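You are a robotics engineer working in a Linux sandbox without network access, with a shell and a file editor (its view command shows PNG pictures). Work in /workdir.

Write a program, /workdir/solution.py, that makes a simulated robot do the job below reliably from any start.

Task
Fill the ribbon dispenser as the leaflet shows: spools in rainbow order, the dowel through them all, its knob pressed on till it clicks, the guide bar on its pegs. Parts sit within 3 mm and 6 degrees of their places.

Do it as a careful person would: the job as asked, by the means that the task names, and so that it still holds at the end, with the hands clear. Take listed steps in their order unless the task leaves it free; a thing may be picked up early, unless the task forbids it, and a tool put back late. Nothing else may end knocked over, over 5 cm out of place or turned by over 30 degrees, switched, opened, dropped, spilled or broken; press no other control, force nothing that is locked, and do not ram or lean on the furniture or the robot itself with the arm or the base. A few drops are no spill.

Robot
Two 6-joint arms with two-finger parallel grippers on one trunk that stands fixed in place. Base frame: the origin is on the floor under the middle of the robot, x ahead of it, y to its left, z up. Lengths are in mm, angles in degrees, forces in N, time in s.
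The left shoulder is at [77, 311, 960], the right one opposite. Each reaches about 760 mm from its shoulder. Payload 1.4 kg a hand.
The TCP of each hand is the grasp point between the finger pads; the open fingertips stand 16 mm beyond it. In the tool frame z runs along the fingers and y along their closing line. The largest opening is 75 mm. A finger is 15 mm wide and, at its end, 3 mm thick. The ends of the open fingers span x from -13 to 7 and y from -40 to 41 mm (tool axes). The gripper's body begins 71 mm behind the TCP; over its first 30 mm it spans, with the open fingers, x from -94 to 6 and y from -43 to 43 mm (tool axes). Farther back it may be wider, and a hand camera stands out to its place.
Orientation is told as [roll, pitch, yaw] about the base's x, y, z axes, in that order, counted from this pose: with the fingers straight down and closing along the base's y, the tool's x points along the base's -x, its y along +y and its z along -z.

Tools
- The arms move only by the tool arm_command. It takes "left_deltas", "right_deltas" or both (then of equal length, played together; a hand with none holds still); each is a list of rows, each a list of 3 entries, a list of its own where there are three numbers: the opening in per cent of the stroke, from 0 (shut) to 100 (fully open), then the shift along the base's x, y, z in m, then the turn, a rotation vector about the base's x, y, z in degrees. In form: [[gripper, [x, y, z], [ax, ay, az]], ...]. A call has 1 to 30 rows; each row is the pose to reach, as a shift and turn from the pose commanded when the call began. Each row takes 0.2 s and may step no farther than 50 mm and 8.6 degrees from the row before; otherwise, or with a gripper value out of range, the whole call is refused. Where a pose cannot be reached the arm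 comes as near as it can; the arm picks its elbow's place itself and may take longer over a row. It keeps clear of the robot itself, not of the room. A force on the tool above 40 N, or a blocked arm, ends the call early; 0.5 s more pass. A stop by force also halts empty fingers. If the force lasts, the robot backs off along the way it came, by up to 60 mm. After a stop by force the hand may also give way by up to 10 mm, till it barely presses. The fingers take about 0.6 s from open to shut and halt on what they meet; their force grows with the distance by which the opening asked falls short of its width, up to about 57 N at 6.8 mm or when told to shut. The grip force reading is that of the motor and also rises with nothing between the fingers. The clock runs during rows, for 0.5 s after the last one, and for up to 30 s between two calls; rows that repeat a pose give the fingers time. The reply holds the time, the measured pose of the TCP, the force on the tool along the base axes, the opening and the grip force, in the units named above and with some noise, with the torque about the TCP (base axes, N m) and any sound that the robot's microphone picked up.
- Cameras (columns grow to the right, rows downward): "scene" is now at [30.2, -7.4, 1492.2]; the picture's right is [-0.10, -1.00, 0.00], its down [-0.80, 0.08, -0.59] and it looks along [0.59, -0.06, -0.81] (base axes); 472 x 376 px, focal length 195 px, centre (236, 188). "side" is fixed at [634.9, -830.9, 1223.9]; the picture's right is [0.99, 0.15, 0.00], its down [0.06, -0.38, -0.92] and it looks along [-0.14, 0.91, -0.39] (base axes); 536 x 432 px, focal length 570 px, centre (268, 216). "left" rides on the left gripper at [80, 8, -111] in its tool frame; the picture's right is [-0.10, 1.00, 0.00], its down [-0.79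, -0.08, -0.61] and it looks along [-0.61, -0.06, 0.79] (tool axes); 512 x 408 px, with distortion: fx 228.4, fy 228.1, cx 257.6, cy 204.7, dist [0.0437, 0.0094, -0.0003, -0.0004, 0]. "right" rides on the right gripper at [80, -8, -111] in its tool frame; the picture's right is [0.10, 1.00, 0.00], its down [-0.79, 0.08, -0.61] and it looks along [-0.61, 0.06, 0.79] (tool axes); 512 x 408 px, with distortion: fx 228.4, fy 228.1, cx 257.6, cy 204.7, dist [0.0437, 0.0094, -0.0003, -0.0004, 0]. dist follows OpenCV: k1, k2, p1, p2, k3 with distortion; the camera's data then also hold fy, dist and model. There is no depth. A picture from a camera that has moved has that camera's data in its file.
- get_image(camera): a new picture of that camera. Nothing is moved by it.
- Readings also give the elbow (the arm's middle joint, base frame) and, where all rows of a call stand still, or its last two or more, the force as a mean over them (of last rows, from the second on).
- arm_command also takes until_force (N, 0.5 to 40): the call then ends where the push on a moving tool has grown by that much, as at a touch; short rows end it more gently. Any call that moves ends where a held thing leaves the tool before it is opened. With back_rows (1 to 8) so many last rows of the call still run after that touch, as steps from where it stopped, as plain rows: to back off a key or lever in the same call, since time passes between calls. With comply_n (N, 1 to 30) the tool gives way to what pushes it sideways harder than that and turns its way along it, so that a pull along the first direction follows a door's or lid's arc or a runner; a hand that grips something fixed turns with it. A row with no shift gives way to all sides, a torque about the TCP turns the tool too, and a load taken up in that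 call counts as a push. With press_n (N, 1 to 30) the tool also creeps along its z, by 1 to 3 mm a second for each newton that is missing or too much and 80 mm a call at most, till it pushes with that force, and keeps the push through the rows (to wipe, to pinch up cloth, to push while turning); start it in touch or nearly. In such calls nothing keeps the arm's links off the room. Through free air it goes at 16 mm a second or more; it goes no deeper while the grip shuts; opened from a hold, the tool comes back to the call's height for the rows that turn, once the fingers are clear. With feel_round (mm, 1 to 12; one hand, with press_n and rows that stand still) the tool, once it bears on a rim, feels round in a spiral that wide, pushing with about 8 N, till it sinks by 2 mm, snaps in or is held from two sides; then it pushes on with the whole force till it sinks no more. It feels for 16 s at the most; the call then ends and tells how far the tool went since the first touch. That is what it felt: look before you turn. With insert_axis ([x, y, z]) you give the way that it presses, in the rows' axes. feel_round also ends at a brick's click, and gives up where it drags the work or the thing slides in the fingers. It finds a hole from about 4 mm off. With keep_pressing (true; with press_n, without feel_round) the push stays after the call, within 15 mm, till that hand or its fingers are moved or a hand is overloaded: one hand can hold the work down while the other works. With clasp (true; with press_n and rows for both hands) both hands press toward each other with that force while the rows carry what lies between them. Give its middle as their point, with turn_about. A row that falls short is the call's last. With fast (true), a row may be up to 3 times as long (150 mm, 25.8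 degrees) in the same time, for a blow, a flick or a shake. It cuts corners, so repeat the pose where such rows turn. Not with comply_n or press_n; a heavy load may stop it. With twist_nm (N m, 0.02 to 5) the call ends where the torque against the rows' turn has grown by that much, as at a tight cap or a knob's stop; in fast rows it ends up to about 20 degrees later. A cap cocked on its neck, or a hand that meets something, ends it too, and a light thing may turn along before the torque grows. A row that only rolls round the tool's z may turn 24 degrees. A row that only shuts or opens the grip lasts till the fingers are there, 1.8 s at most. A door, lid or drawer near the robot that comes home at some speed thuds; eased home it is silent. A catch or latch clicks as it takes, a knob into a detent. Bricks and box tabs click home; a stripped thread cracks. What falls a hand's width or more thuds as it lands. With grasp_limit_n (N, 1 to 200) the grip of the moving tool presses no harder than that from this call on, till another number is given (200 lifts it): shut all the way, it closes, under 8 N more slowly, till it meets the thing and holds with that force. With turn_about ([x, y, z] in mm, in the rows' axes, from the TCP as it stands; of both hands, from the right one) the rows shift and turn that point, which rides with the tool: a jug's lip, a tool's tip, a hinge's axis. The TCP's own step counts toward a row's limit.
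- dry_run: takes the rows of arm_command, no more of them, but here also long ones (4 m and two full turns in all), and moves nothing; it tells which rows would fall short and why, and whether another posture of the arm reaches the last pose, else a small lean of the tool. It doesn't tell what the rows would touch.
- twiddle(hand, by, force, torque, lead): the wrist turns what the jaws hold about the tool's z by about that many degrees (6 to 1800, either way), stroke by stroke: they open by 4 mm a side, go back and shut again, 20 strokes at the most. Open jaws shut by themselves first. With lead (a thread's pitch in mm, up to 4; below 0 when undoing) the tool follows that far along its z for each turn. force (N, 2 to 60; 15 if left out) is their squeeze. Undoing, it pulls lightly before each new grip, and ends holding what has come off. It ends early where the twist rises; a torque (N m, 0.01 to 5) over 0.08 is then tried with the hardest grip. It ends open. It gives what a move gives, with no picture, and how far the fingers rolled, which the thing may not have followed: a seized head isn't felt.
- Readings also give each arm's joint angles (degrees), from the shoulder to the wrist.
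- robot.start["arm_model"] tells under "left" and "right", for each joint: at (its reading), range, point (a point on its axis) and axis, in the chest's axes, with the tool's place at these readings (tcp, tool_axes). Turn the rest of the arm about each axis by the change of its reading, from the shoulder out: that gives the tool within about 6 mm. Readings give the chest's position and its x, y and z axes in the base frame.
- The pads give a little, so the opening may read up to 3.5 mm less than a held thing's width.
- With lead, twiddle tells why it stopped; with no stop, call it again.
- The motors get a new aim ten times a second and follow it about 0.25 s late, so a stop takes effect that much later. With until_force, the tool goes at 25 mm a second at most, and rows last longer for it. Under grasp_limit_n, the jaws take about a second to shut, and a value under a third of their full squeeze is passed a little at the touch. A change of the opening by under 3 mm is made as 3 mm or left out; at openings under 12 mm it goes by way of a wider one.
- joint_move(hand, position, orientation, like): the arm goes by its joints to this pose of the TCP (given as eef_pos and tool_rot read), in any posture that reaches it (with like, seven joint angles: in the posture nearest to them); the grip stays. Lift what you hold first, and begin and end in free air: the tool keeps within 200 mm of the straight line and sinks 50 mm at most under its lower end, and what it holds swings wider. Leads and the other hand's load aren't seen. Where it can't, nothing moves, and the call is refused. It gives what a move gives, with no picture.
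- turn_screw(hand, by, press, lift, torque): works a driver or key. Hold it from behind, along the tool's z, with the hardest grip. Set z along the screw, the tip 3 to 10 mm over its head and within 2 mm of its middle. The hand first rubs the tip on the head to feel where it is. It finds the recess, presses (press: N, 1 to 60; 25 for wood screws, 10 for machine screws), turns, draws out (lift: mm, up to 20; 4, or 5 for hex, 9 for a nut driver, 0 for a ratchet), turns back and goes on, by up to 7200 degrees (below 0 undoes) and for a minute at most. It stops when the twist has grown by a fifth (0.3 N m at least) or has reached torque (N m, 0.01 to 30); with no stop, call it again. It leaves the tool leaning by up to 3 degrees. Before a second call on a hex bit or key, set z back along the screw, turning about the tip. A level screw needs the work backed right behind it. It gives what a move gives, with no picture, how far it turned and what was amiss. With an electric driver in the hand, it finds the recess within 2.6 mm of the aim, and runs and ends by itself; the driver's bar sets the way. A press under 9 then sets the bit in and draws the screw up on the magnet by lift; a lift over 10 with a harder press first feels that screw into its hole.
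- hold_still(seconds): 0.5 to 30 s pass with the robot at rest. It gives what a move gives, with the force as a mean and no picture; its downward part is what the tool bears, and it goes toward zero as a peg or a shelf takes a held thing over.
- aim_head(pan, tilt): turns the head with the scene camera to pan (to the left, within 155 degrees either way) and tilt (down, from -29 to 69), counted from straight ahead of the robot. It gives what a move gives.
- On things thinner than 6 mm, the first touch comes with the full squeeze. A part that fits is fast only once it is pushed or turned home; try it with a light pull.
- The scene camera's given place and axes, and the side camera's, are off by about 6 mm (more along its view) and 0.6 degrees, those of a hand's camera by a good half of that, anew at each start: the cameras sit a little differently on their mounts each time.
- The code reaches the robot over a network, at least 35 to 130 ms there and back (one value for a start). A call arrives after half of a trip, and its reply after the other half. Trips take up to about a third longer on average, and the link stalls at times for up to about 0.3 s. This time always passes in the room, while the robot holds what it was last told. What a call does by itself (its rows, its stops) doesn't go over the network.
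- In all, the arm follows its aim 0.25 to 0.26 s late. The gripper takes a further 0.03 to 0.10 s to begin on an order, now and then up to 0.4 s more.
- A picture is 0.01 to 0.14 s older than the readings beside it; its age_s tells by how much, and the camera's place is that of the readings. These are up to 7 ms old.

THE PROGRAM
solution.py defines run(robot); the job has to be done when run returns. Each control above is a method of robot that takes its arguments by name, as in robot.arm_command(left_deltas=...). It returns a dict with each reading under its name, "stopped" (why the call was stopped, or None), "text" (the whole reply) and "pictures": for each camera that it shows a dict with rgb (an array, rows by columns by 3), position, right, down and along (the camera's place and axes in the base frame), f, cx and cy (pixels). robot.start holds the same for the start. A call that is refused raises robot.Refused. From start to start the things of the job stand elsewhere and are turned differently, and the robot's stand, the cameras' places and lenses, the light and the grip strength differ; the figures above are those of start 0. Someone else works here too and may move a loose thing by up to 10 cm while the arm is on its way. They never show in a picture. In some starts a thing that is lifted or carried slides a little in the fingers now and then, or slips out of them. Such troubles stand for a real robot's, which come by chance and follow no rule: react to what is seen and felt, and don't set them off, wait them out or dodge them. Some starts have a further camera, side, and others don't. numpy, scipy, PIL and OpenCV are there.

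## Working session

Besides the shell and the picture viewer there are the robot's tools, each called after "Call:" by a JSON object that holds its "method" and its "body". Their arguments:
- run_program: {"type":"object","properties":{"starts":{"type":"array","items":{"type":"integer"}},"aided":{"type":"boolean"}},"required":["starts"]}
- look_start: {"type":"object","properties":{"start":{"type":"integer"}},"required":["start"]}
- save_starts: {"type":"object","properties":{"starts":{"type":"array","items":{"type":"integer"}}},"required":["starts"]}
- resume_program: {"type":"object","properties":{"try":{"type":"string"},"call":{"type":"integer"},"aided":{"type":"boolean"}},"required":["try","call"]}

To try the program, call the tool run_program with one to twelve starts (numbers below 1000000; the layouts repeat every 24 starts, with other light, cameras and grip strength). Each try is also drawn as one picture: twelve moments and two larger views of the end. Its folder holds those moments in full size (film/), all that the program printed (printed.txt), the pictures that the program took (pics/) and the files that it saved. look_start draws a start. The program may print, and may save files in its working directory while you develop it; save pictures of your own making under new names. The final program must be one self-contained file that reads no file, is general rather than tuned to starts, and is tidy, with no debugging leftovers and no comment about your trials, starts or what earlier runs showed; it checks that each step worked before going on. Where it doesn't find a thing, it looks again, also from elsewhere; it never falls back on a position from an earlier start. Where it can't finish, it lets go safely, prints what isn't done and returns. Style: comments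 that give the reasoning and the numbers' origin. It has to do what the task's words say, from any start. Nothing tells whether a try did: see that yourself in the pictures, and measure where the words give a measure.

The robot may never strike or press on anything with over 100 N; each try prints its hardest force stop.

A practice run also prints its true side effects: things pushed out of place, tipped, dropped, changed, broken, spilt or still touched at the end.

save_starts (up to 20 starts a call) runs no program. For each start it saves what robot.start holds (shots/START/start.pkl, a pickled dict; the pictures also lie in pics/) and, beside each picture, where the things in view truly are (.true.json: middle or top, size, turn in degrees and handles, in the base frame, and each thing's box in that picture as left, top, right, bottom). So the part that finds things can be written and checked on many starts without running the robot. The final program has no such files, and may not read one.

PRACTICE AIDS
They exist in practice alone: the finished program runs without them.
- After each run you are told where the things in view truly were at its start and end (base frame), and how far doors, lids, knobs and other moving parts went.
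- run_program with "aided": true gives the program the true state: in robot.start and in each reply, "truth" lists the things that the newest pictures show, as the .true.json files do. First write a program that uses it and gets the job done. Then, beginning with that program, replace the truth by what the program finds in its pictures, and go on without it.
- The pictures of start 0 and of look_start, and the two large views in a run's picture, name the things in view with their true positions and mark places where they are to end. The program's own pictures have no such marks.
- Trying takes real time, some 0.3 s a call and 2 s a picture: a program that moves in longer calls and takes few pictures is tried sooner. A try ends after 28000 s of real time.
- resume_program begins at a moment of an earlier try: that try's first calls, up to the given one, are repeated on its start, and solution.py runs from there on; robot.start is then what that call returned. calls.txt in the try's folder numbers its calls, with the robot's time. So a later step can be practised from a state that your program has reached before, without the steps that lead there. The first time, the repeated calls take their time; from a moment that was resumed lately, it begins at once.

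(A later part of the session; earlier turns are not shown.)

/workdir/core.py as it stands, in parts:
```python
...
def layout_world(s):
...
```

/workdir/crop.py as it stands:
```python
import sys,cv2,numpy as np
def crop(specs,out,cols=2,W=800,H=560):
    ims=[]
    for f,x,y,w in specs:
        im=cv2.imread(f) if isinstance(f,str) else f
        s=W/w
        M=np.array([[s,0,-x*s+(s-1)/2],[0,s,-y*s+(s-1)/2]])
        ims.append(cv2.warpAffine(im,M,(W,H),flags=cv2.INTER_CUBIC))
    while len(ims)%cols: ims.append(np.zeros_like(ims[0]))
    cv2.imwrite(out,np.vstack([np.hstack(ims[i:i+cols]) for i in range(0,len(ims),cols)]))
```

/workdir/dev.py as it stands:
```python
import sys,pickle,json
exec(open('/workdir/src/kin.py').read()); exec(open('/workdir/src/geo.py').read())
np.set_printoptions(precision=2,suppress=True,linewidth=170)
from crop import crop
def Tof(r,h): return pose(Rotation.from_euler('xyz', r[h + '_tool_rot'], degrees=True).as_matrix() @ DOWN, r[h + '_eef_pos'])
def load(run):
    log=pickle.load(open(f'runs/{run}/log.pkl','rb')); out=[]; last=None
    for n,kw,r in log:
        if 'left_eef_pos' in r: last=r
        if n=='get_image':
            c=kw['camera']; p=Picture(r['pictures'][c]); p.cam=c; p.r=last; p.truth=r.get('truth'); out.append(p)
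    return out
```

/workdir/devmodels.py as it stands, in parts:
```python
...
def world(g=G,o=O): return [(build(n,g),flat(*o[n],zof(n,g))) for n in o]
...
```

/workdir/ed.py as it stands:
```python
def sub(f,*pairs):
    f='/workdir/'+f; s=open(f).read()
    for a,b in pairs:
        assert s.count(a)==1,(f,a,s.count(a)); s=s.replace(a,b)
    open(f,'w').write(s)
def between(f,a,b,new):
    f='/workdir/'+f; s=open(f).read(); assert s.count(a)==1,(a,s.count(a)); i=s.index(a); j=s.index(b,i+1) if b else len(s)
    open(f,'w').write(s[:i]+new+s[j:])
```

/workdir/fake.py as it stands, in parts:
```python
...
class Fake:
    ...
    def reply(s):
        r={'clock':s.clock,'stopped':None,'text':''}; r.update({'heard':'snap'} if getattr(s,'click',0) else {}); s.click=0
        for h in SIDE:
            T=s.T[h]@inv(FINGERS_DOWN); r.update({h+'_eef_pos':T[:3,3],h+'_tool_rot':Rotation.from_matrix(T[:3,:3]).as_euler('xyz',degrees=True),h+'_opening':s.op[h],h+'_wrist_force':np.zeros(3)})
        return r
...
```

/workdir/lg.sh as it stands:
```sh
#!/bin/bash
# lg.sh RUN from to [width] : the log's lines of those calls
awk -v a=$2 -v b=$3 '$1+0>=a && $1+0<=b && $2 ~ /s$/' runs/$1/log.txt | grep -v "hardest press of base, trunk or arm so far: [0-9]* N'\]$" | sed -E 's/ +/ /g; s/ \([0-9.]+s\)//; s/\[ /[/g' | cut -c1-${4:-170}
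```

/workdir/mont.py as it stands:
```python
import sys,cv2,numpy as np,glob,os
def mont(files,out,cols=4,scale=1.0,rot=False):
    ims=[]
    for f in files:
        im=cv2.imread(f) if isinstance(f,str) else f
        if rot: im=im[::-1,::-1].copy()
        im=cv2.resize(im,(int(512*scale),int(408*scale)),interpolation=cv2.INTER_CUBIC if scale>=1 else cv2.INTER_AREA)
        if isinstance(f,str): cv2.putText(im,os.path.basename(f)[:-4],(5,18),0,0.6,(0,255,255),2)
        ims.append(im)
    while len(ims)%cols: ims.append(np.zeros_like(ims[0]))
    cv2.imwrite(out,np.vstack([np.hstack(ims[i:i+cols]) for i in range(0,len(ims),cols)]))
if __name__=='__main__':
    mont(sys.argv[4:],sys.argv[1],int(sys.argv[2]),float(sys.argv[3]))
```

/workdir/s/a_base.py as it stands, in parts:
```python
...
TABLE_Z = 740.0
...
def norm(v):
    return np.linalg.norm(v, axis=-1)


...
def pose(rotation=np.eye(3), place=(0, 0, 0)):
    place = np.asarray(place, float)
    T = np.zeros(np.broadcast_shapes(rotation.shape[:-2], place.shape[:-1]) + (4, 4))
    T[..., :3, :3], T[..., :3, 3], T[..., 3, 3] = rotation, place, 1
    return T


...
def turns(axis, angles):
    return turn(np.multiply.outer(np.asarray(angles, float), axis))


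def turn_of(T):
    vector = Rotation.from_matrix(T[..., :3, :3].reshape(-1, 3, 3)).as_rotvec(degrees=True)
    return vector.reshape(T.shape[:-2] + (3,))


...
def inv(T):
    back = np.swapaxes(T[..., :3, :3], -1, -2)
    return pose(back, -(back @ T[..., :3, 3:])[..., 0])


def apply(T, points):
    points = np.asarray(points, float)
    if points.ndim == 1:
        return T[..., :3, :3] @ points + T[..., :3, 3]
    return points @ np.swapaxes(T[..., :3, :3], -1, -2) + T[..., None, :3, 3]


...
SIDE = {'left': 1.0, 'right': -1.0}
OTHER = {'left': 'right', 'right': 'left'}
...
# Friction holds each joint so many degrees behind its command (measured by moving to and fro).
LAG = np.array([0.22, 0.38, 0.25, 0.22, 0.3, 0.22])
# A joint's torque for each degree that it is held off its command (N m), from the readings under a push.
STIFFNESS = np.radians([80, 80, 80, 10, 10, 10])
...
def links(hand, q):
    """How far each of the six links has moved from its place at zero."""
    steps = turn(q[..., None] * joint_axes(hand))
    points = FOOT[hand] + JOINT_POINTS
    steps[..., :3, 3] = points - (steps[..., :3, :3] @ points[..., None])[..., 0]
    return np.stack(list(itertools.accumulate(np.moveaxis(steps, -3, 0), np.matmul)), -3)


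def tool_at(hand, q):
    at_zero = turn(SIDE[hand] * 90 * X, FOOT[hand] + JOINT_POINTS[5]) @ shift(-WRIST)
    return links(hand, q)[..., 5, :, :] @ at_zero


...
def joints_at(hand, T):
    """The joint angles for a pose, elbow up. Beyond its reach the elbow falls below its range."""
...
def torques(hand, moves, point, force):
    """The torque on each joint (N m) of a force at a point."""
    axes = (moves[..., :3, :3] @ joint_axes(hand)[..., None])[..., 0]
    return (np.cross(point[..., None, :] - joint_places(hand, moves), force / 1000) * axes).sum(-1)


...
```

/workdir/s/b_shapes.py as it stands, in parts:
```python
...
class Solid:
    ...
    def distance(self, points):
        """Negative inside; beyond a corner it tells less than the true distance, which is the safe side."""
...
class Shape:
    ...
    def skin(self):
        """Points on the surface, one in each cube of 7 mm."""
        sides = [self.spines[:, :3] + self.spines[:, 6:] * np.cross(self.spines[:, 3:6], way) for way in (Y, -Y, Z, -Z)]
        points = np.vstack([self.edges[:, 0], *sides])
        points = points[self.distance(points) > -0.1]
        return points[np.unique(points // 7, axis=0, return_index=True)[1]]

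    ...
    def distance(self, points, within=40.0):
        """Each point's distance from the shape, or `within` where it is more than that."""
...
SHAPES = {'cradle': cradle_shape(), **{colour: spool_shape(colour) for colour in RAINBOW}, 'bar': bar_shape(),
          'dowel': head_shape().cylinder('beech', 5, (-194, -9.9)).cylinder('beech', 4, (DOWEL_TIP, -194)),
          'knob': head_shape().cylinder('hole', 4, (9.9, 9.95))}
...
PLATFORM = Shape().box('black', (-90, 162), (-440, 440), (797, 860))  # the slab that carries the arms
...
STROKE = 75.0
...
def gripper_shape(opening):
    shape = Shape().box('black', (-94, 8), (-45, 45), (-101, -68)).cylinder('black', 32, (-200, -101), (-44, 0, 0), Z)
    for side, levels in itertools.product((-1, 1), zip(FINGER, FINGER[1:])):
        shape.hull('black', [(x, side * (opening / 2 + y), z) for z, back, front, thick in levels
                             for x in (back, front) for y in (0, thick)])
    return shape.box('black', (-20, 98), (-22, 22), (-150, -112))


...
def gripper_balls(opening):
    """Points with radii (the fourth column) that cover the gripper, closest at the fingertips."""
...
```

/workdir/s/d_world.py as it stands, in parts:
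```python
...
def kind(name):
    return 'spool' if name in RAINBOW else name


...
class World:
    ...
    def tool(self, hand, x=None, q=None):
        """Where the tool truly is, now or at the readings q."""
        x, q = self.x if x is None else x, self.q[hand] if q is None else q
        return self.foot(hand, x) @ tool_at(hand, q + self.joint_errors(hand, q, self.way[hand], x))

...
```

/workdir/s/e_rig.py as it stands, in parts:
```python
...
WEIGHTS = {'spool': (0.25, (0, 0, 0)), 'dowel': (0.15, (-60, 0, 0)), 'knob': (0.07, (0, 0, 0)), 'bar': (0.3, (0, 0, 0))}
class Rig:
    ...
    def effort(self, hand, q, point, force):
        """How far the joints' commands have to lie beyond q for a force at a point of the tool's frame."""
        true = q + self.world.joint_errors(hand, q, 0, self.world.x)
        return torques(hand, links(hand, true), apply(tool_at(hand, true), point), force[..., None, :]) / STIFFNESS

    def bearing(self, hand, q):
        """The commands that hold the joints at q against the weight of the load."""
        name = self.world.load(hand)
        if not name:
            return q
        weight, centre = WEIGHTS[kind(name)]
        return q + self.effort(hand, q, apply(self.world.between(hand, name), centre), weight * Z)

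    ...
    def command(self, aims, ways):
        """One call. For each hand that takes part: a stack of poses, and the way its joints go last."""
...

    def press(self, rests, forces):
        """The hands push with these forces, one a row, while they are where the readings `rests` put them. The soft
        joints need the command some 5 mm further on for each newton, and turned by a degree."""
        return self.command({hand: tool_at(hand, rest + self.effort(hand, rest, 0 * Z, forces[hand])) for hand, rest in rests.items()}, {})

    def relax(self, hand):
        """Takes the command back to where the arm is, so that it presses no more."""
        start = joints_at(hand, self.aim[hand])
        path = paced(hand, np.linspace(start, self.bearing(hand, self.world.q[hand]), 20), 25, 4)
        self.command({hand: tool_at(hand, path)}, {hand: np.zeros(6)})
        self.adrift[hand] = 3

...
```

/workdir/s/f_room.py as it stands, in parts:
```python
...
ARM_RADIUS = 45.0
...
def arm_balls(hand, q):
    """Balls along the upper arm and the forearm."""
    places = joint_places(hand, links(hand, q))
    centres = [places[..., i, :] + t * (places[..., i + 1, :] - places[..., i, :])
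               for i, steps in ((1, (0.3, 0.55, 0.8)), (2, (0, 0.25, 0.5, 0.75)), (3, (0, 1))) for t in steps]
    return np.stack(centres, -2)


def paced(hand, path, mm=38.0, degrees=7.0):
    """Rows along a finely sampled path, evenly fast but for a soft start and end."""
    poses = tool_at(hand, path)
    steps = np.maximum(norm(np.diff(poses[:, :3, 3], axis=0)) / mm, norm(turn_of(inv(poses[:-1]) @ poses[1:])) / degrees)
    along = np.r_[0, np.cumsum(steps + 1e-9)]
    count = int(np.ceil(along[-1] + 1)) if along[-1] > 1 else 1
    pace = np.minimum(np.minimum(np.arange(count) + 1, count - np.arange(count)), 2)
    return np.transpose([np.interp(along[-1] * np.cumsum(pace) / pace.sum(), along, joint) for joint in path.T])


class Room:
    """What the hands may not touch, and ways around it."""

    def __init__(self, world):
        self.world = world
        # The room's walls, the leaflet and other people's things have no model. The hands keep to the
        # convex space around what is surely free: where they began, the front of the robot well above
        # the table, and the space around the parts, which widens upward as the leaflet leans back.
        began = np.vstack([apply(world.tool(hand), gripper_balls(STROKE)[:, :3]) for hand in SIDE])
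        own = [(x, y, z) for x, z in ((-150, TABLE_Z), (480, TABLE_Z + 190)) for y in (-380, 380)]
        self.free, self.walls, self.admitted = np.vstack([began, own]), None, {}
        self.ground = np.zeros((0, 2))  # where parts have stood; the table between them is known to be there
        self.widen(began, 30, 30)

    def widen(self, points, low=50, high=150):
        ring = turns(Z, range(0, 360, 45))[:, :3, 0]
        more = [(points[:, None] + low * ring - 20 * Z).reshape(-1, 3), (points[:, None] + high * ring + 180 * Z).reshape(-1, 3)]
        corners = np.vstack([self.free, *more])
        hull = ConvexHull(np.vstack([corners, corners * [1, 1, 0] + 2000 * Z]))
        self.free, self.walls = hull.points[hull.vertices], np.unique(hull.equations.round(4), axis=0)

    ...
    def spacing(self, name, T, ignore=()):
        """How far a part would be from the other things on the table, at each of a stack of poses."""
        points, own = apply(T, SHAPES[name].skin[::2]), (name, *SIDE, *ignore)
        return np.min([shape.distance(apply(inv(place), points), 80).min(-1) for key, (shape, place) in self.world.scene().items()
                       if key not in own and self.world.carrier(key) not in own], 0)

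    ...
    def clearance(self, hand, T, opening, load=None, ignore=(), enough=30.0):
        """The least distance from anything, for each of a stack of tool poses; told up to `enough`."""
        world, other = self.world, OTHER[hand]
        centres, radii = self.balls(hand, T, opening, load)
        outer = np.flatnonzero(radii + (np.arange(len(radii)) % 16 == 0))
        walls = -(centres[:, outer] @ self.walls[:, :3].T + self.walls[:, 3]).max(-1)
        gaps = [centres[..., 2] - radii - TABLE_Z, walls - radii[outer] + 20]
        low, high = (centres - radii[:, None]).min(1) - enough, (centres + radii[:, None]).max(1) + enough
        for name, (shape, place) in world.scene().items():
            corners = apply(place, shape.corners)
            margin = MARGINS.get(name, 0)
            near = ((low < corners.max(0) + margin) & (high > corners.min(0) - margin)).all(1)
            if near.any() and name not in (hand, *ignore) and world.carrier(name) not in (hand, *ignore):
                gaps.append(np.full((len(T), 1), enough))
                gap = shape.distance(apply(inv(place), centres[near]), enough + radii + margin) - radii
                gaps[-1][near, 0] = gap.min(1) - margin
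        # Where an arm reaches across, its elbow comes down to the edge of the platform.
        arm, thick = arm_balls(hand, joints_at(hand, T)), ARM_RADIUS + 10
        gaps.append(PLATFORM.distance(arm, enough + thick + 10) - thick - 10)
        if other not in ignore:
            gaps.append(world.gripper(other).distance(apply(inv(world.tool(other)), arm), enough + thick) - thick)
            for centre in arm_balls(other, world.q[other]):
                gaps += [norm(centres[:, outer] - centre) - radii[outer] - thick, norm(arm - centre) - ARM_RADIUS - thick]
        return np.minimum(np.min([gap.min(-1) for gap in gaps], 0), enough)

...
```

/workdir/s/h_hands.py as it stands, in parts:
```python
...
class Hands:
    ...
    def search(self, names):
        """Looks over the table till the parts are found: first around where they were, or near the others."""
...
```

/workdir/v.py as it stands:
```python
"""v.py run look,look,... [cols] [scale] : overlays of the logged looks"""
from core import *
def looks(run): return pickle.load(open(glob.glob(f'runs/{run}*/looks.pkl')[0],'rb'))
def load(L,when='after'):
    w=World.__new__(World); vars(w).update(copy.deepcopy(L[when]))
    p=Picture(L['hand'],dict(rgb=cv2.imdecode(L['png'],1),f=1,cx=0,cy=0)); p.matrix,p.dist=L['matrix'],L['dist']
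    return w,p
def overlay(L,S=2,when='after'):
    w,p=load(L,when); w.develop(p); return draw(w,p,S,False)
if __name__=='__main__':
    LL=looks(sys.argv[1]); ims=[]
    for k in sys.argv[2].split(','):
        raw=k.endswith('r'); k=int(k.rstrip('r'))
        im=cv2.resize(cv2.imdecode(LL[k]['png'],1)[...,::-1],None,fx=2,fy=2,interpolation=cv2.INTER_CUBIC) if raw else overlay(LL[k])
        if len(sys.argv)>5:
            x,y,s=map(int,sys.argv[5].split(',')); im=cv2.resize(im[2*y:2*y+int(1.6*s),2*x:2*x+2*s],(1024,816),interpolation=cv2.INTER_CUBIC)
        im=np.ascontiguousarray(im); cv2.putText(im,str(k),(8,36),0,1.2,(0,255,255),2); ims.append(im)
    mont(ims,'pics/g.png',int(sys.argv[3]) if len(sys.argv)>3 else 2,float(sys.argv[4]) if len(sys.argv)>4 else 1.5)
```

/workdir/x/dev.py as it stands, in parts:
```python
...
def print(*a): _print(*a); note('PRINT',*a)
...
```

```bash
cd /workdir; export OMP_NUM_THREADS=1; cat > /tmp/q.py <<'E'
from v import *
import re
def parts(hand,q,op):
    T=tool_at(hand,q); b=gripper_balls(op); return apply(T,b[:,:3]),b[:,3],arm_balls(hand,q),T
def gaps(hand,q,qo,op,opo):
    o=OTHER[hand]; c,r,a,T=parts(hand,q,op); co,ro,ao,To=parts(o,qo,opo)
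    gg=(gripper_shape(round(opo)).distance(apply(inv(To),c),200)-r); ag=gripper_shape(round(opo)).distance(apply(inv(To),a),200)-45
    ga=norm(c[:,None]-ao)-r[:,None]-45; aa=norm(a[:,None]-ao)-90
    return 'gg %.0f@%s ag %.0f@%d ga %.0f@%s,%d aa %.0f'%(gg.min(),gripper_balls(op)[gg.argmin(),:3].round(),ag.min(),ag.argmin(),ga.min(),gripper_balls(op)[ga.min(1).argmin(),:3].round(),ga.min(0).argmin(),aa.min()),min(gg.min(),ag.min(),ga.min(),aa.min())
for f in sorted(glob.glob('runs/01[346]*/moves.pkl')):
    M={m['n']:m for m in pickle.load(open(f,'rb'))}; log=pickle.load(open(f.replace('moves','log'),'rb')); low=[]
    for n,fn,kw,r in log:
        if n not in M or 'path' not in M[n]: continue
        m=M[n]; h=m['hand']; o=OTHER[h]; qo=np.delete(r[o+'_joint angles'],2); t=re.search(r'row (\d+): (the arm would[^;]*)',r['text'])
        if t:
            k=int(t[1])-1; print(f[5:-10],n,h,t[2]); print('    at   ',gaps(h,m['path'][k],qo,r[h+'_opening'],r[o+'_opening'])[0]); print('    ended',gaps(h,m['q'],qo,r[h+'_opening'],r[o+'_opening'])[0])
        elif norm((tool_at(h,m['q'])-tool_at(o,qo))[:3,3])<400: low.append(gaps(h,m['q'],qo,r[h+'_opening'],r[o+'_opening'])[::-1])
    print(f[5:-10],'lowest passed',[x[1] for x in sorted(low)[:1]])
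E
python3 - < /tmp/q.py | sed -E 's/ +/ /g' | cut -c1-150
```

```text
013_start0 lowest passed ['gg 13@[-80. 30. -80.] ag 46@8 ga 121@[ -93. 42. -100.],8 aa 126']
013_start1 171 left the arm would meet the other arm
 at gg 18@[ 6. 33. 8.] ag 77@8 ga 34@[ 86. 0. -122.],7 aa 148
 ended gg 23@[ 6. 30. 8.] ag 75@8 ga 40@[ 86. 0. -122.],7 aa 140
013_start1 lowest passed ['gg 24@[ 6. -30. -46.] ag 78@8 ga 79@[ 5. -42. -100.],8 aa 98']
013_start3 lowest passed ['gg 21@[ 86. 0. -122.] ag 60@6 ga 137@[ 86. 0. -122.],8 aa 120']
014_start18 195 right the arm would meet the other arm
 at gg 63@[-7. 39. 16.] ag 155@0 ga 33@[ -93. -42. -100.],1 aa 30
 ended gg 55@[ 2. 37. 16.] ag 155@0 ga 41@[ -44. 0. -166.],1 aa 36
014_start18 lowest passed ['gg 135@[ 86. 0. -122.] ag -4@2 ga 235@[ -44. 0. -166.],8 aa 120']
014_start2 lowest passed ['gg 42@[ -44. 0. -166.] ag 37@8 ga 163@[ -93. -42. -100.],8 aa 170']
014_start8 lowest passed ['gg 89@[ -44. 0. -115.] ag 30@4 ga 191@[ 86. 0. -122.],8 aa 146']
016_start18 174 left the arm would meet the other arm
 at gg 104@[ -44. 0. -166.] ag -13@5 ga 191@[ -44. 0. -166.],8 aa 133
 ended gg 104@[ -44. 0. -166.] ag -13@5 ga 191@[ -44. 0. -166.],8 aa 134
016_start18 193 right the arm would meet the other arm
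 at gg 39@[-17. -41. 3.] ag 118@8 ga -5@[ 5. 40. 12.],6 aa 132
 ended gg 37@[ -7. -37. 16.] ag 137@8 ga 15@[ 2. 37. 16.],7 aa 151
016_start18 lowest passed ['gg 80@[-88. -58. -66.] ag 150@8 ga -20@[-7. 39. 16.],5 aa 120']
016_start2 177 left the arm would meet the other arm
 at gg 76@[ -44. 0. -166.] ag -9@6 ga 203@[ -44. 0. -166.],8 aa 124
 ended gg 73@[ -44. 0. -166.] ag -10@6 ga 202@[ -44. 0. -166.],8 aa 125
016_start2 lowest passed ['gg 73@[ 2. -38. 16.] ag 155@0 ga -10@[ 2. 40. 16.],6 aa 124']
016_start8 lowest passed ['gg 48@[-93. -42. -72.] ag 79@8 ga 150@[-93. -42. -72.],8 aa 182']
```

```bash
cd /workdir; ./lg.sh 016_start18 168 200 175 | grep -v "search \[\|park\|approach\|close_on"; echo;  ./lg.sh 016_start2 172 181 175 | grep -v "search \[\|park\|approach\|close_on"
```

```text
168 367s look#56 r ('cradle', 'dowel') cra 0.74/108 !26, ora 0.84/37, yel 0.69/61, gre 0.71/42, blu 0.89/18, pur 0.87/23, dow 0.82/68
168 367s watch dowel out 208.6 org [-1.4 -0.1] tip [-1.7 0.2] sd [0.64 1.1 0.78] cradle [411.4 460.2] TRUE [207.6 -0.1 -0.2]
169 367s look#57 l ('dowel',) dow 0.81/79
169 367s viewpoint r worth -0.67 moves 0 eye [8.75 -364.12 214.14]
170 367s look#58 r ('cradle', 'dowel') cra 0.79/100, ora 0.81/37, yel 0.69/61, gre 0.72/40, blu 0.88/16, pur 0.83/24, dow 0.87/68
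170 367s watch dowel out 207.9 org [-1.2 -0.3] tip [-1.8 0.3] sd [0.47 0.98 0.69] cradle [411.6 460. ] TRUE [207.6 -0.1 -0.2]
171 367s look#59 l ('dowel',) dow 0.81/78
171 367s viewpoint r worth -0.59 moves 0 eye [8.37 -364.25 213.76]
172 367s look#60 r ('cradle', 'dowel') cra 0.77/97, ora 0.89/36, yel 0.65/62, gre 0.74/39, blu 0.79/24, pur 0.90/21, dow 0.82/68
172 367s watch dowel out 207.8 org [-1. -0.2] tip [-1.9 0.4] sd [0.42 0.93 0.65] cradle [411.7 460.1] TRUE [207.6 -0.1 -0.2]
173 375s slide l err [0.1 -1.5 1.2] 0.3° F [3.6 -0.3 -0.5]
174 376s shake l dq [0.27 -0.12 0.35 -0.23 0.18 0.22] [-0.7 -2.6 -0.4]
175 379s shake l dq [0.03 -0.07 -0.81 0.75 0.02 0.19] [1.8 -0.6 4.1]
176 380s slide l err [1.5 -0.1 1.1] 0.3° F [1.4 -0.2 -0.6]
176 380s viewpoint r worth -0.32 moves 0 eye [13.74 -365.16 213.37]
177 380s look#61 r ('cradle', 'dowel') cra 0.69/110, ora 0.87/38, yel 0.69/61, gre 0.78/40, blu 0.89/18, pur 0.85/27, dow 0.78/67
177 380s watch dowel out 190.4 org [0. 1.5] tip [0. 1.5] sd [0.71 1.61 0.83] cradle [411.9 460.6] TRUE [190.2 1.4 -0.2]
179 395s wiggle l dowel at [176.5 1.2 -0.3] TRUE [176.8 1.5 -0.2]
179 395s viewpoint r worth -0.32 moves 0 eye [15.41 -366.26 213.26]
180 395s look#62 r ('cradle', 'dowel') cra 0.75/106, ora 0.81/36, yel 0.76/54, gre 0.61/41, blu 0.79/19, pur 0.73/15, dow 0.81/57
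180 395s watch dowel out 176.7 org [2.8 1.5] tip [2.8 1.5] sd [0.84 1.5 0.76] cradle [411.7 460.6] TRUE [176.8 1.5 -0.2]
181 399s slide l err [1. 0.6 -2. ] 0.1° F [0.5 -0.2 0.3]
181 399s viewpoint r worth 0.61 moves 0 eye [22.46 -366.14 214.4 ]
182 399s look#63 r ('cradle', 'dowel') cra 0.73/103, ora 0.84/43, yel 0.70/57, gre 0.63/38, blu 0.93/14, dow 0.92/38
182 399s watch dowel out 125.6 org [0.9 -1.6] tip [0.9 -1.6] sd [0.94 1.31 0.68] cradle [412.2 460.6] TRUE [124.9 0.7 -1.2]
183 404s slide l err [-1.1 0.3 -0.5] 0.1° F [0.3 0.1 -0.6]
183 404s viewpoint r worth 0.27 moves 0 eye [27.83 -365.93 213.4 ]
184 404s look#64 r ('cradle', 'dowel') cra 0.73/100, ora 0.79/38, yel 0.71/42, gre 0.79/14, dow 0.94/16
184 404s watch dowel out 73.7 org [-0.1 -0.5] tip [-0.1 -0.5] sd [0.99 1.13 0.59] cradle [412.4 460.6] TRUE [72.6 0.8 -0.2]
185 408s slide l err [1.1 -1.1 0.3] 0.6° F [1. -0.5 0.5]
185 408s viewpoint r worth -0.34 moves 37 eye [-19.79 -260.18 210.9 ]
187 411s look#65 r ('cradle', 'dowel') MISS cradle MISS dowel
187 411s viewpoint r worth -0.28 moves 25 eye [-0.39 -241.51 184.15]
189 414s look#66 r ('cradle', 'dowel') MISS cradle MISS dowel
189 414s viewpoint r worth -0.37 moves 52 eye [28.18 -240.26 208.41]
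191 417s look#67 r ('cradle', 'dowel') MISS cradle MISS dowel
191 417s PRINT dowel: the cradle was not seen where it was expected
191 417s inspect cradle
191 417s viewpoint r worth 0.69 moves 87 eye [-19.75 -304.53 180.17]
193 427s PRINT dowel: the right hand was stopped (row 23 (row 23: the arm would meet the other arm; short by 22.0 mm and 3.0 degrees))
193 427s inspect cradle
193 427s viewpoint r worth 1.17 moves 11 eye [49.37 -335.71 220.82]
195 429s look#68 r ('cradle',) cra 0.68/87, yel 0.62/24, gre 0.88/32
195 429s let_go left 30.5
196 431s set_grip l 30.5 -> 30.6
198 433s look#69 l ('dowel',) cra 0.92/117, gre 0.55/38, blu 0.76/66 !63, pur 0.84/43 MISS dowel
198 433s take_head [(array([[1. , 0. , 0. , -19.7 ],

172 384s set_grip l 0 -> 20.8
173 384s look#60 l ('cradle',) cra 0.98/102, blu 0.98/58, pur 0.77/117, dow 0.82/33 m:bar1
174 388s slide l err [3.6 -0.7 -0.3] 1.3° F [2.4 -0.1 -0.2]
174 388s viewpoint r worth 0.80 moves 165 eye [-27.62 -183.57 307.32]
176 394s look#61 r ('cradle', 'dowel') cra 0.91/108, ora 0.71/65, yel 0.65/94, gre 0.88/57, blu 0.97/38, pur 0.92/24, bar 0.99/197, dow 0.60/20
176 394s watch dowel out 21.5 org [0.8 -0.3] tip [0.8 -0.3] sd [0.63 0.54 0.68] cradle [356.7 364.1] TRUE [21.7 0.4 -1.2]
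177 397s PRINT dowel: the left hand was stopped (row 2 (row 2: the arm would meet the other arm; short by 4.0 mm and 0.0 degrees))
178 398s slide l err [-0.8 1.6 -1.1] 0.2° F [0. -0.6 0.3]
178 398s viewpoint r worth 1.45 moves 0 eye [-15.73 -184.64 307.72]
179 398s look#62 r ('cradle', 'dowel') cra 0.84/116, ora 0.75/59, yel 0.65/92, gre 0.90/60, blu 0.93/40, pur 0.90/29, bar 0.99/193, dow 0.53/15
179 398s watch dowel out 15.6 org [0.4 -1. ] tip [0.4 -1. ] sd [0.54 0.47 0.56] cradle [355.4 365.2] TRUE [15.8 0.7 -0.2]
181 413s wiggle l dowel at [6.2 -0.3 -3. ] TRUE [7.4 -0.4 -0.2]
181 413s viewpoint r worth 1.27 moves 0 eye [-12.53 -185.22 307.07]
```

```bash
cd /workdir; cat fake.py; cat ed.py; python3 -c "
import pickle,numpy as np
W=pickle.load(open('walls.pkl','rb'))
print({k:(np.round(v[0],2).tolist(),round(float(v[1]))) for k,v in W.items()})"
```

```text
"""fake.py layouts [exp.py] : the program's logic on a robot without errors, contacts or pictures"""
from core import *
exec(open('x/dev.py').read().split('_study=World.study')[0])
class Refused(Exception): pass
class Fake:
    Refused=Refused
    def __init__(s,n):
        s.start=pickle.load(open(f'shots/{n}/start.pkl','rb')); s.T={h:Tof(s.start,h) for h in SIDE}; s.op={h:75. for h in SIDE}; s.clock=0; s.n=0; s.truth={}; s.log=[]; s.rows=0
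    def reply(s):
        r={'clock':s.clock,'stopped':None,'text':''}; r.update({'heard':'snap'} if getattr(s,'click',0) else {}); s.click=0
        for h in SIDE:
            T=s.T[h]@inv(FINGERS_DOWN); r.update({h+'_eef_pos':T[:3,3],h+'_tool_rot':Rotation.from_matrix(T[:3,:3]).as_euler('xyz',degrees=True),h+'_opening':s.op[h],h+'_wrist_force':np.zeros(3)})
        return r
    def arm_command(s,**k):
        s.n+=1; w=s.job.world
        for h in SIDE:
            rows=k.get(h+'_deltas')
            if rows:
                assert 1<=len(rows)<=30,len(rows)
                a=np.array([[0,0,0]]+[r[1] for r in rows])*1000; b=np.array([[0,0,0]]+[r[2] for r in rows])
                assert norm(np.diff(a,axis=0)).max()<50 and norm(np.diff(b,axis=0)).max()<8.6,('step',norm(np.diff(a,axis=0)).max(),norm(np.diff(b,axis=0)).max())
                if not getattr(s,'pressing',0): s.T[h]=pose(turn(b[-1])[:3,:3]@s.job.rig.aim[h][:3,:3],s.job.rig.aim[h][:3,3]+a[-1])
                o=rows[-1][0]*.75
                if o<1 and s.op[h]>1 and not w.load(h) and s.job.rig.grip[h]==0:
                    p=s.T[h][:3,3]+8*s.T[h][:3,2]; n=min(w.parts,key=lambda n:SHAPES[n].distance(apply(inv(w.pose(n)),p[None]),500)[0])
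                    s.op[h]={'spool':54,'knob':22,'bar':16,'cradle':60,'dowel':22 if norm(w.pose('dowel')[:3,3]-p)<25 else 9}[kind(n)]-1.2
                elif o>=1: s.op[h]=o
                n=len(rows)
        s.clock+=0.2*n+0.8; return s.reply()
    def get_image(s,camera): s.n+=1; s.clock+=1.5; return {'pictures':s.start['pictures']}
LAG[:]=0
for k in WEIGHTS: WEIGHTS[k]=(0,WEIGHTS[k][1])
def fstudy(w,p,wanted=()):
    cam=w.camera(p.hand); seen=set(); sc=w.scene()
    for n in w.parts:
        pts=apply(w.pose(n),SHAPES[n].skin[::3]); c=apply(inv(cam),pts); uv=p.project(c); ok=(c[:,2]>40)&(uv>5).all(1)&(uv<p.size-5).all(1)&(norm(c)<700)
        if ok.any():
            own=cast(cam[:3,3],unit(pts[ok]-cam[:3,3]),sc)[2]
            if (own==n).sum()>0.08*min(len(pts),100): seen.add(n); w.misses[n]=0
    w.P*=0.05; p.blind=np.zeros(p.size[::-1],np.float32); note('look',p.hand[0],wanted or '',*['MISS '+n for n in wanted if n not in seen]); return seen
World.study=fstudy
_press=Rig.press
def fpress(s,rests,forces,*a,**k):
    s.robot.pressing=1; s.robot.click=max(norm(f).max() for f in forces.values())>2.5; r=_press(s,rests,forces,*a,**k); s.robot.pressing=0; return r
Rig.press=fpress
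src=open('x/dev.py').read(); exec(src[src.index('def traced'):src.index('def run(robot)')]); exec(src[src.index('def fitstate'):])
def checkpoint(job,tag): note('CHECKPOINT',tag)
RESUME=None
import signal
def alarm(*a): raise TimeoutError()
signal.signal(signal.SIGALRM,alarm)
if len(sys.argv)>2: exec(open(sys.argv[2]).read())
for n in eval(sys.argv[1]+',') if ',' in sys.argv[1] or sys.argv[1].isdigit() else eval(sys.argv[1]):
    robot=Fake(n); STATE['robot']=robot; LOG.clear(); job=Job(robot); robot.job=job; w0,_=layout_world(n); w=job.world; t0=time.time()
    for k in w0.parts: w.put(k,'table',w0.pose(k),spread(0.5,0.5)); job.room.admit(k)
    w.bedded=set(w0.bedded)
    for k in STEPS[:int(os.environ.get('DONE',0))]: w.put(k,'cradle',w.pose('cradle')@HOMES[k],spread(.5,.5))
    _print('--- layout',n)
    signal.alarm(int(os.environ.get('T',200)))
    try: experiment(job,robot)
    except Exception: print(traceback.format_exc()[-500:])
    signal.alarm(0)
    _print('sim %.0fs real %.0fs calls %d'%(robot.clock,time.time()-t0,robot.n),flush=True); open(f'/tmp/fake{n}.txt','w').write('\n'.join(LOG)+'\n')
def sub(f,*pairs):
    f='/workdir/'+f; s=open(f).read()
    for a,b in pairs:
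        assert s.count(a)==1,(f,a,s.count(a)); s=s.replace(a,b)
    open(f,'w').write(s)
def between(f,a,b,new):
    f='/workdir/'+f; s=open(f).read(); assert s.count(a)==1,(a,s.count(a)); i=s.index(a); j=s.index(b,i+1) if b else len(s)
    open(f,'w').write(s[:i]+new+s[j:])
{0: ([0.18, -0.98, 0.0], -462), 1: ([0.21, -0.98, 0.0], -538), 2: ([0.84, -0.54, 0.0], -424), 3: ([0.2, -0.98, 0.0], -455), 4: ([0.85, -0.53, 0.0], -327), 5: ([0.48, -0.88, 0.0], -304), 6: ([0.82, -0.57, 0.0], -352), 7: ([0.84, -0.54, 0.0], -358), 8: ([0.18, -0.98, 0.0], -431), 9: ([0.2, -0.98, 0.0], -458), 10: ([0.18, -0.98, 0.0], -461), 11: ([0.52, -0.85, 0.0], -291), 12: ([0.21, -0.98, 0.0], -460), 13: ([0.2, -0.98, 0.0], -461), 14: ([0.24, -0.97, 0.0], -425), 15: ([0.21, -0.98, 0.0], -484), 16: ([0.87, -0.5, 0.0], -428), 17: ([0.84, -0.54, 0.0], -383), 18: ([0.82, -0.57, 0.0], -415), 19: ([0.81, -0.59, 0.0], -140), 20: ([0.21, -0.98, 0.0], -454), 21: ([0.22, -0.97, 0.0], -434), 22: ([0.17, -0.99, 0.0], -550), 23: ([0.85, -0.53, 0.0], -366)}
```

```bash
cd /workdir; export OMP_NUM_THREADS=1; mkdir -p old/s_016; cp s/* old/s_016/; sed -n 95,119p s/b_shapes.py; cat > /tmp/q.py <<'E'
from core import *
W=pickle.load(open('walls.pkl','rb'))
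for n in range(24):
    w,_=layout_world(n); u,o=W[n]; u=np.array(u); d={k:(apply(w.pose(k),SHAPES[k].corners)@u-o).min() for k in w.parts}; k=min(d,key=d.get); C=w.pose('cradle')
    g=gripper_balls(75.); print(n,k,'%.0f'%d[k],'knob end %.0f'%(apply(C,[-230,50,37])@u-o),'cradle %.0f'%d['cradle'],'start %.0f'%((apply(w.tool('left'),g[:,:3])@u-o-g[:,3]).min()),'platform %.0f'%(PLATFORM.corners@u-o).min(),end=' | ' if n%2==0 else '\n')
E
python3 - < /tmp/q.py
```

```text
            profile = [inner, outer, (inner[0], floor), (outer[0], floor)]
            self.hull(paint, [(x, middle + side * y, z) for x in (-half_length, half_length) for y, z in profile])
        return self

    def add_edges(self, edges):
        self.edges = np.concatenate([self.edges, edges])

    @staticmethod
    def spaced(length):
        count = max(1, round(length / 3))
        return (np.arange(count) + 0.5) / count

    def outline(self, eye):
        """Points and directions on the edges that face an eye, and on the cylinders' silhouettes."""
        facing = (self.edges[:, 2:] * unit(eye - self.edges[:, :1])).sum(-1).max(1) > 0.03
        centre, axis, radius = np.split(self.spines, [3, 6], axis=1)
        sight = eye - centre
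        sight -= axis * (sight * axis).sum(1, keepdims=True)
        cos = np.minimum(radius / (norm(sight)[:, None] + 1e-9), 1)
        near, aside = centre + radius * cos * unit(sight), radius * np.sqrt(1 - cos ** 2) * np.cross(axis, unit(sight))
        return (np.vstack([self.edges[facing, 0], near + aside, near - aside]),
                np.vstack([self.edges[facing, 1], axis, axis]))

    def distance(self, points, within=40.0):
        """Each point's distance from the shape, or `within` where it is more than that."""
0 orange 228 knob end 332 cradle 411 start -8 platform 13 | 1 knob 174 knob end 241 cradle 364 start 305 platform 89
2 knob 148 knob end 306 cradle 444 start 24 platform 110 | 3 orange 192 knob end 238 cradle 376 start 309 platform 6
4 orange 145 knob end 280 cradle 396 start 291 platform 17 | 5 orange 136 knob end 195 cradle 331 start 231 platform -126
6 orange 210 knob end 264 cradle 401 start 309 platform 28 | 7 orange 242 knob end 359 cradle 443 start 314 platform 46
8 orange 225 knob end 261 cradle 388 start 260 platform -18 | 9 knob 111 knob end 241 cradle 374 start 316 platform 9
10 knob 204 knob end 303 cradle 437 start -8 platform 12 | 11 knob 117 knob end 251 cradle 325 start 228 platform -131
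12 knob 99 knob end 230 cradle 368 start 318 platform 11 | 13 knob 144 knob end 291 cradle 423 start 2 platform 12
14 orange 159 knob end 249 cradle 382 start 303 platform -24 | 15 knob 172 knob end 229 cradle 356 start 340 platform 35
16 orange 194 knob end 317 cradle 454 start 367 platform 131 | 17 knob 219 knob end 265 cradle 402 start 335 platform 68
18 orange 168 knob end 272 cradle 409 start 362 platform 91 | 19 orange 178 knob end 382 cradle 390 start 166 platform -194
20 knob 87 knob end 247 cradle 384 start 310 platform 5 | 21 orange 144 knob end 263 cradle 378 start 254 platform -15
22 orange 165 knob end 296 cradle 408 start 300 platform 101 | 23 orange 198 knob end 283 cradle 400 start 322 platform 57
```

```bash
cd /workdir; export OMP_NUM_THREADS=1; cat > /tmp/q.py <<'E'
from v import *
D={}
for f in sorted(glob.glob('runs/01[346]*/moves.pkl')):
    for m in pickle.load(open(f,'rb')):
        if 'path' not in m or np.abs(m['way']).sum()==0 or m['cmd'][2]<45: continue
        h=m['hand']; r=m['q']-(m['cmd']-LAG*m['way'])
        if np.abs(r).max()>2.5: continue
        k=kind(m['load']) if m['load'] else 'none'; T=tool_at(h,m['q'])
        c=apply(m['held'],WEIGHTS[k][1]) if m['load'] else 0*Z
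        e=torques(h,links(h,m['q']),apply(T,c),-1.0*Z)/STIFFNESS
        D.setdefault(k,[]).append((r,e,m['way'],f[5:-10]))
for k,v in D.items():
    r,e,way=(np.array([x[i] for x in v]) for i in range(3)); 
    ok=np.ones(len(r),bool)
    for _ in range(3):
        W=(r[ok]*e[ok]).sum()/(e[ok]**2).sum(); res=r-W*e; ok=norm(res)<2*np.median(norm(res))
    print(k,len(v),'W %.2f'%W,'per joint',((r[ok]*e[ok]).sum(0)/((e[ok]**2).sum(0)+1e-9)).round(2)[1:],'res mean',res[ok].mean(0).round(2),'sd',res[ok].std(0).round(2),'vs way',((res*way)[ok].sum(0)/(way[ok]**2).sum(0)).round(2))
for run in sorted({x[3] for x in D['none']}):
    v=[x for x in D['none'] if x[3]==run]; r,way=(np.array([x[i] for x in v]) for i in (0,2)); print(run,len(v),'lag more',-np.median(r*np.sign(way),0).round(2))
E
python3 - < /tmp/q.py | sed -E 's/ +/ /g'
```

```text
none 704 W 0.07 per joint [-0.05 0.49 0.06 0.06 -0.15] res mean [-0.01 -0.05 0.1 -0.06 0.01 0.01] sd [0.17 0.23 0.32 0.31 0.2 0.21] vs way [ 0.06 -0. 0.02 0.02 0.08 0.02]
spool 242 W 0.28 per joint [0.19 0.62 0.22 0.37 0.43] res mean [-0. -0.03 0.06 -0.02 -0.04 -0.01] sd [0.15 0.22 0.29 0.26 0.18 0.17] vs way [ 0.05 -0.08 0.03 -0.01 0.06 0.06]
dowel 218 W 0.14 per joint [ 0.33 -0.14 0.01 0.28 -0.13] res mean [-0.03 0.07 -0.06 -0.15 -0.07 -0.07] sd [0.14 0.22 0.38 0.44 0.28 0.16] vs way [ 0.03 -0.07 -0.06 0.08 0.08 0.02]
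knob 181 W 0.06 per joint [-0.15 0.81 0.08 0.06 -0.03] res mean [-0.04 -0.06 0.12 -0.02 0.02 -0. ] sd [0.13 0.21 0.26 0.27 0.14 0.17] vs way [ 0.06 -0.05 -0.02 -0.04 0. 0.07]
bar 59 W 0.24 per joint [-0.35 1.16 0.34 0.39 -0.96] res mean [ 0.03 -0.12 0.12 0.03 0.02 0.06] sd [0.14 0.23 0.27 0.29 0.22 0.24] vs way [ 0.04 -0.08 -0.04 -0.08 0.02 0.02]
013_start0 65 lag more [-0.02 0.02 -0.04 -0.1 -0.08 -0.02]
013_start1 52 lag more [-0.06 0.01 -0.04 -0.04 -0.02 -0.01]
013_start3 66 lag more [-0.09 0.05 -0.05 -0.07 -0.11 -0.04]
014_start18 132 lag more [-0.07 0.01 0.04 -0.04 -0.08 -0.06]
014_start2 31 lag more [-0.05 -0.12 -0.21 -0.07 -0.03 0.04]
014_start8 121 lag more [-0.1 -0.05 -0.03 0.04 -0.08 -0.04]
016_start18 102 lag more [-0.07 0.01 -0.03 -0.05 -0.05 -0.02]
016_start2 87 lag more [ 0. 0.01 0.05 0.06 0. -0. ]
016_start8 48 lag more [-0.06 -0. -0.02 0.02 -0.07 -0.07]
```

```bash
cd /workdir; export OMP_NUM_THREADS=1; cat > /tmp/q.py <<'E'
from ed import *
sub('s/a_base.py',('[0.22, 0.38, 0.25, 0.22, 0.3, 0.22]','[0.17, 0.38, 0.24, 0.2, 0.25, 0.19]'))
between('s/e_rig.py','    def press(self','    def relax','''    def press(self, pushes):
        """For each hand: a short path, a point of the tool's frame, and the force that it is to push with at each
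        row. The soft joints need the command some 5 mm further on for each newton, and turned by a degree."""
        aims, ways = {}, {}
        for hand, (path, point, forces) in pushes.items():
            way = self.ways(hand, path)
            aims[hand], ways[hand] = tool_at(hand, self.bearing(hand, path) + LAG * way + self.effort(hand, path, point, forces)), way[-1]
        self.command(aims, ways)

''')
between('s/f_room.py','def paced','class Room','''def paced(hand, path, mm=38.0, degrees=7.0):
    """Rows along a finely sampled path, evenly fast but for a soft start and end. Near the stretch the shoulder and
    elbow turn far for a short way, and from 4 degrees a row they set the arm swinging by a centimetre and more."""
    poses = tool_at(hand, path)
    steps = np.max([norm(np.diff(poses[:, :3, 3], axis=0)) / mm, norm(turn_of(inv(poses[:-1]) @ poses[1:])) / degrees,
                    np.abs(np.diff(path[:, 1:3], axis=0)).max(1) / max(mm / 6, 2.4)], 0)
    along = np.r_[0, np.cumsum(steps + 1e-9)]
    count = int(np.ceil(along[-1] + 2)) if along[-1] > 1 else 1
    pace = np.minimum(np.minimum(np.arange(count) + 1, count - np.arange(count)), 3)
    return np.transpose([np.interp(along[-1] * np.cumsum(pace) / pace.sum(), along, joint) for joint in path.T])


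''')
between('s/f_room.py',"        # The room's walls",'        corners = np.vstack([self.free','''        # The room's walls, the leaflet and other people's things have no model. The arms keep to the convex
        # space around what is surely free: where the hands began, the robot's platform, the space in front
        # of it well above the table, and the space around the parts.
        began = [apply(world.tool(hand), gripper_balls(STROKE)[:, :3]) for hand in SIDE]
        front = [(x, y, z) for x, z in ((-90, TABLE_Z), (480, TABLE_Z + 190)) for y in (-380, 380)]
        self.free, self.walls, self.admitted = np.vstack([*began, front]), None, {}
        self.ground = np.zeros((0, 2))  # where parts have stood; the table between them is known to be there
        self.widen(PLATFORM.corners, 0, 0)

    def widen(self, points, low=50, high=80):
        """The space widens upward, as the leaflet leans back; but a wall may stand 90 mm from a part."""
        ring = turns(Z, range(0, 360, 45))[:, :3, 0]
        more = [(points[:, None] + low * ring - 20 * Z).reshape(-1, 3), (points[:, None] + high * ring + 70 * Z).reshape(-1, 3)]
''')
sub('s/f_room.py',
('''        outer = np.flatnonzero(radii + (np.arange(len(radii)) % 16 == 0))
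        walls = -(centres[:, outer] @ self.walls[:, :3].T + self.walls[:, 3]).max(-1)
        gaps = [centres[..., 2] - radii - TABLE_Z, walls - radii[outer] + 20]
''','''        outer = np.flatnonzero(radii + (np.arange(len(radii)) % 11 == 0))  # the big balls and a sample of the points
        arm, thick = arm_balls(hand, joints_at(hand, T)), ARM_RADIUS + 10
        gaps = [centres[..., 2] - radii - TABLE_Z]
        for middles, radius in ((centres[:, outer], radii[outer]), (arm[:, 3::2], ARM_RADIUS)):
            gaps.append(20 - radius - (middles @ self.walls[:, :3].T + self.walls[:, 3]).max(-1))
'''),
('''        arm, thick = arm_balls(hand, joints_at(hand, T)), ARM_RADIUS + 10
        gaps.append(PLATFORM''','''        gaps.append(PLATFORM'''),
('''        points, own = apply(T, SHAPES[name].skin[::2]), (name, *SIDE, *ignore)''','''        points, own = apply(T, SHAPES[name].skin), (name, *SIDE, *ignore)'''))
E
python3 - < /tmp/q.py; grep -n "skin" s/*.py | cut -c1-170; python3 -c "
from core import *
print({k:len(v.skin) for k,v in SHAPES.items()}); print(np.unique(SHAPES['bar'].skin[:,0].round()))"
```

```text
s/b_shapes.py:54:    def skin(self):
s/f_room.py:79:        points, own = apply(T, SHAPES[name].skin), (name, *SIDE, *ignore)
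s/f_room.py:87:            corners = apply(load[1], SHAPES[load[0]].skin)
s/g_grasps.py:135:            gaps = [BERTH.distance(apply(inv(berth) @ T, SHAPES[name].skin[::2])).min(1) for berth in berths]
s/g_grasps.py:187:        return world.knows('bar') and SHAPES['cradle'].distance(apply(inv(way) @ world.pose('bar'), SHAPES['bar'].skin)).min() < 12
{'cradle': 611, 'red': 128, 'orange': 128, 'yellow': 128, 'green': 128, 'blue': 128, 'purple': 128, 'bar': 176, 'dowel': 118, 'knob': 32}
[-92. -90. -84. -81. -79. -78. -75. -72. -69. -65. -63. -62. -60. -57. -54. -51. -48. -44. -42. -39. -37. -36. -34. -33. -30. -27. -23. -21. -18. -16. -15. -12.  -9.  -6.  -3.   0.   5.
   6.   9.  12.  15.  18.  19.  21.  22.  27.  30.  33.  36.  39.  40.  42.  47.  48.  50.  51.  54.  57.  60.  61.  63.  68.  69.  72.  75.  78.  81.  84.  90.  92.]
```

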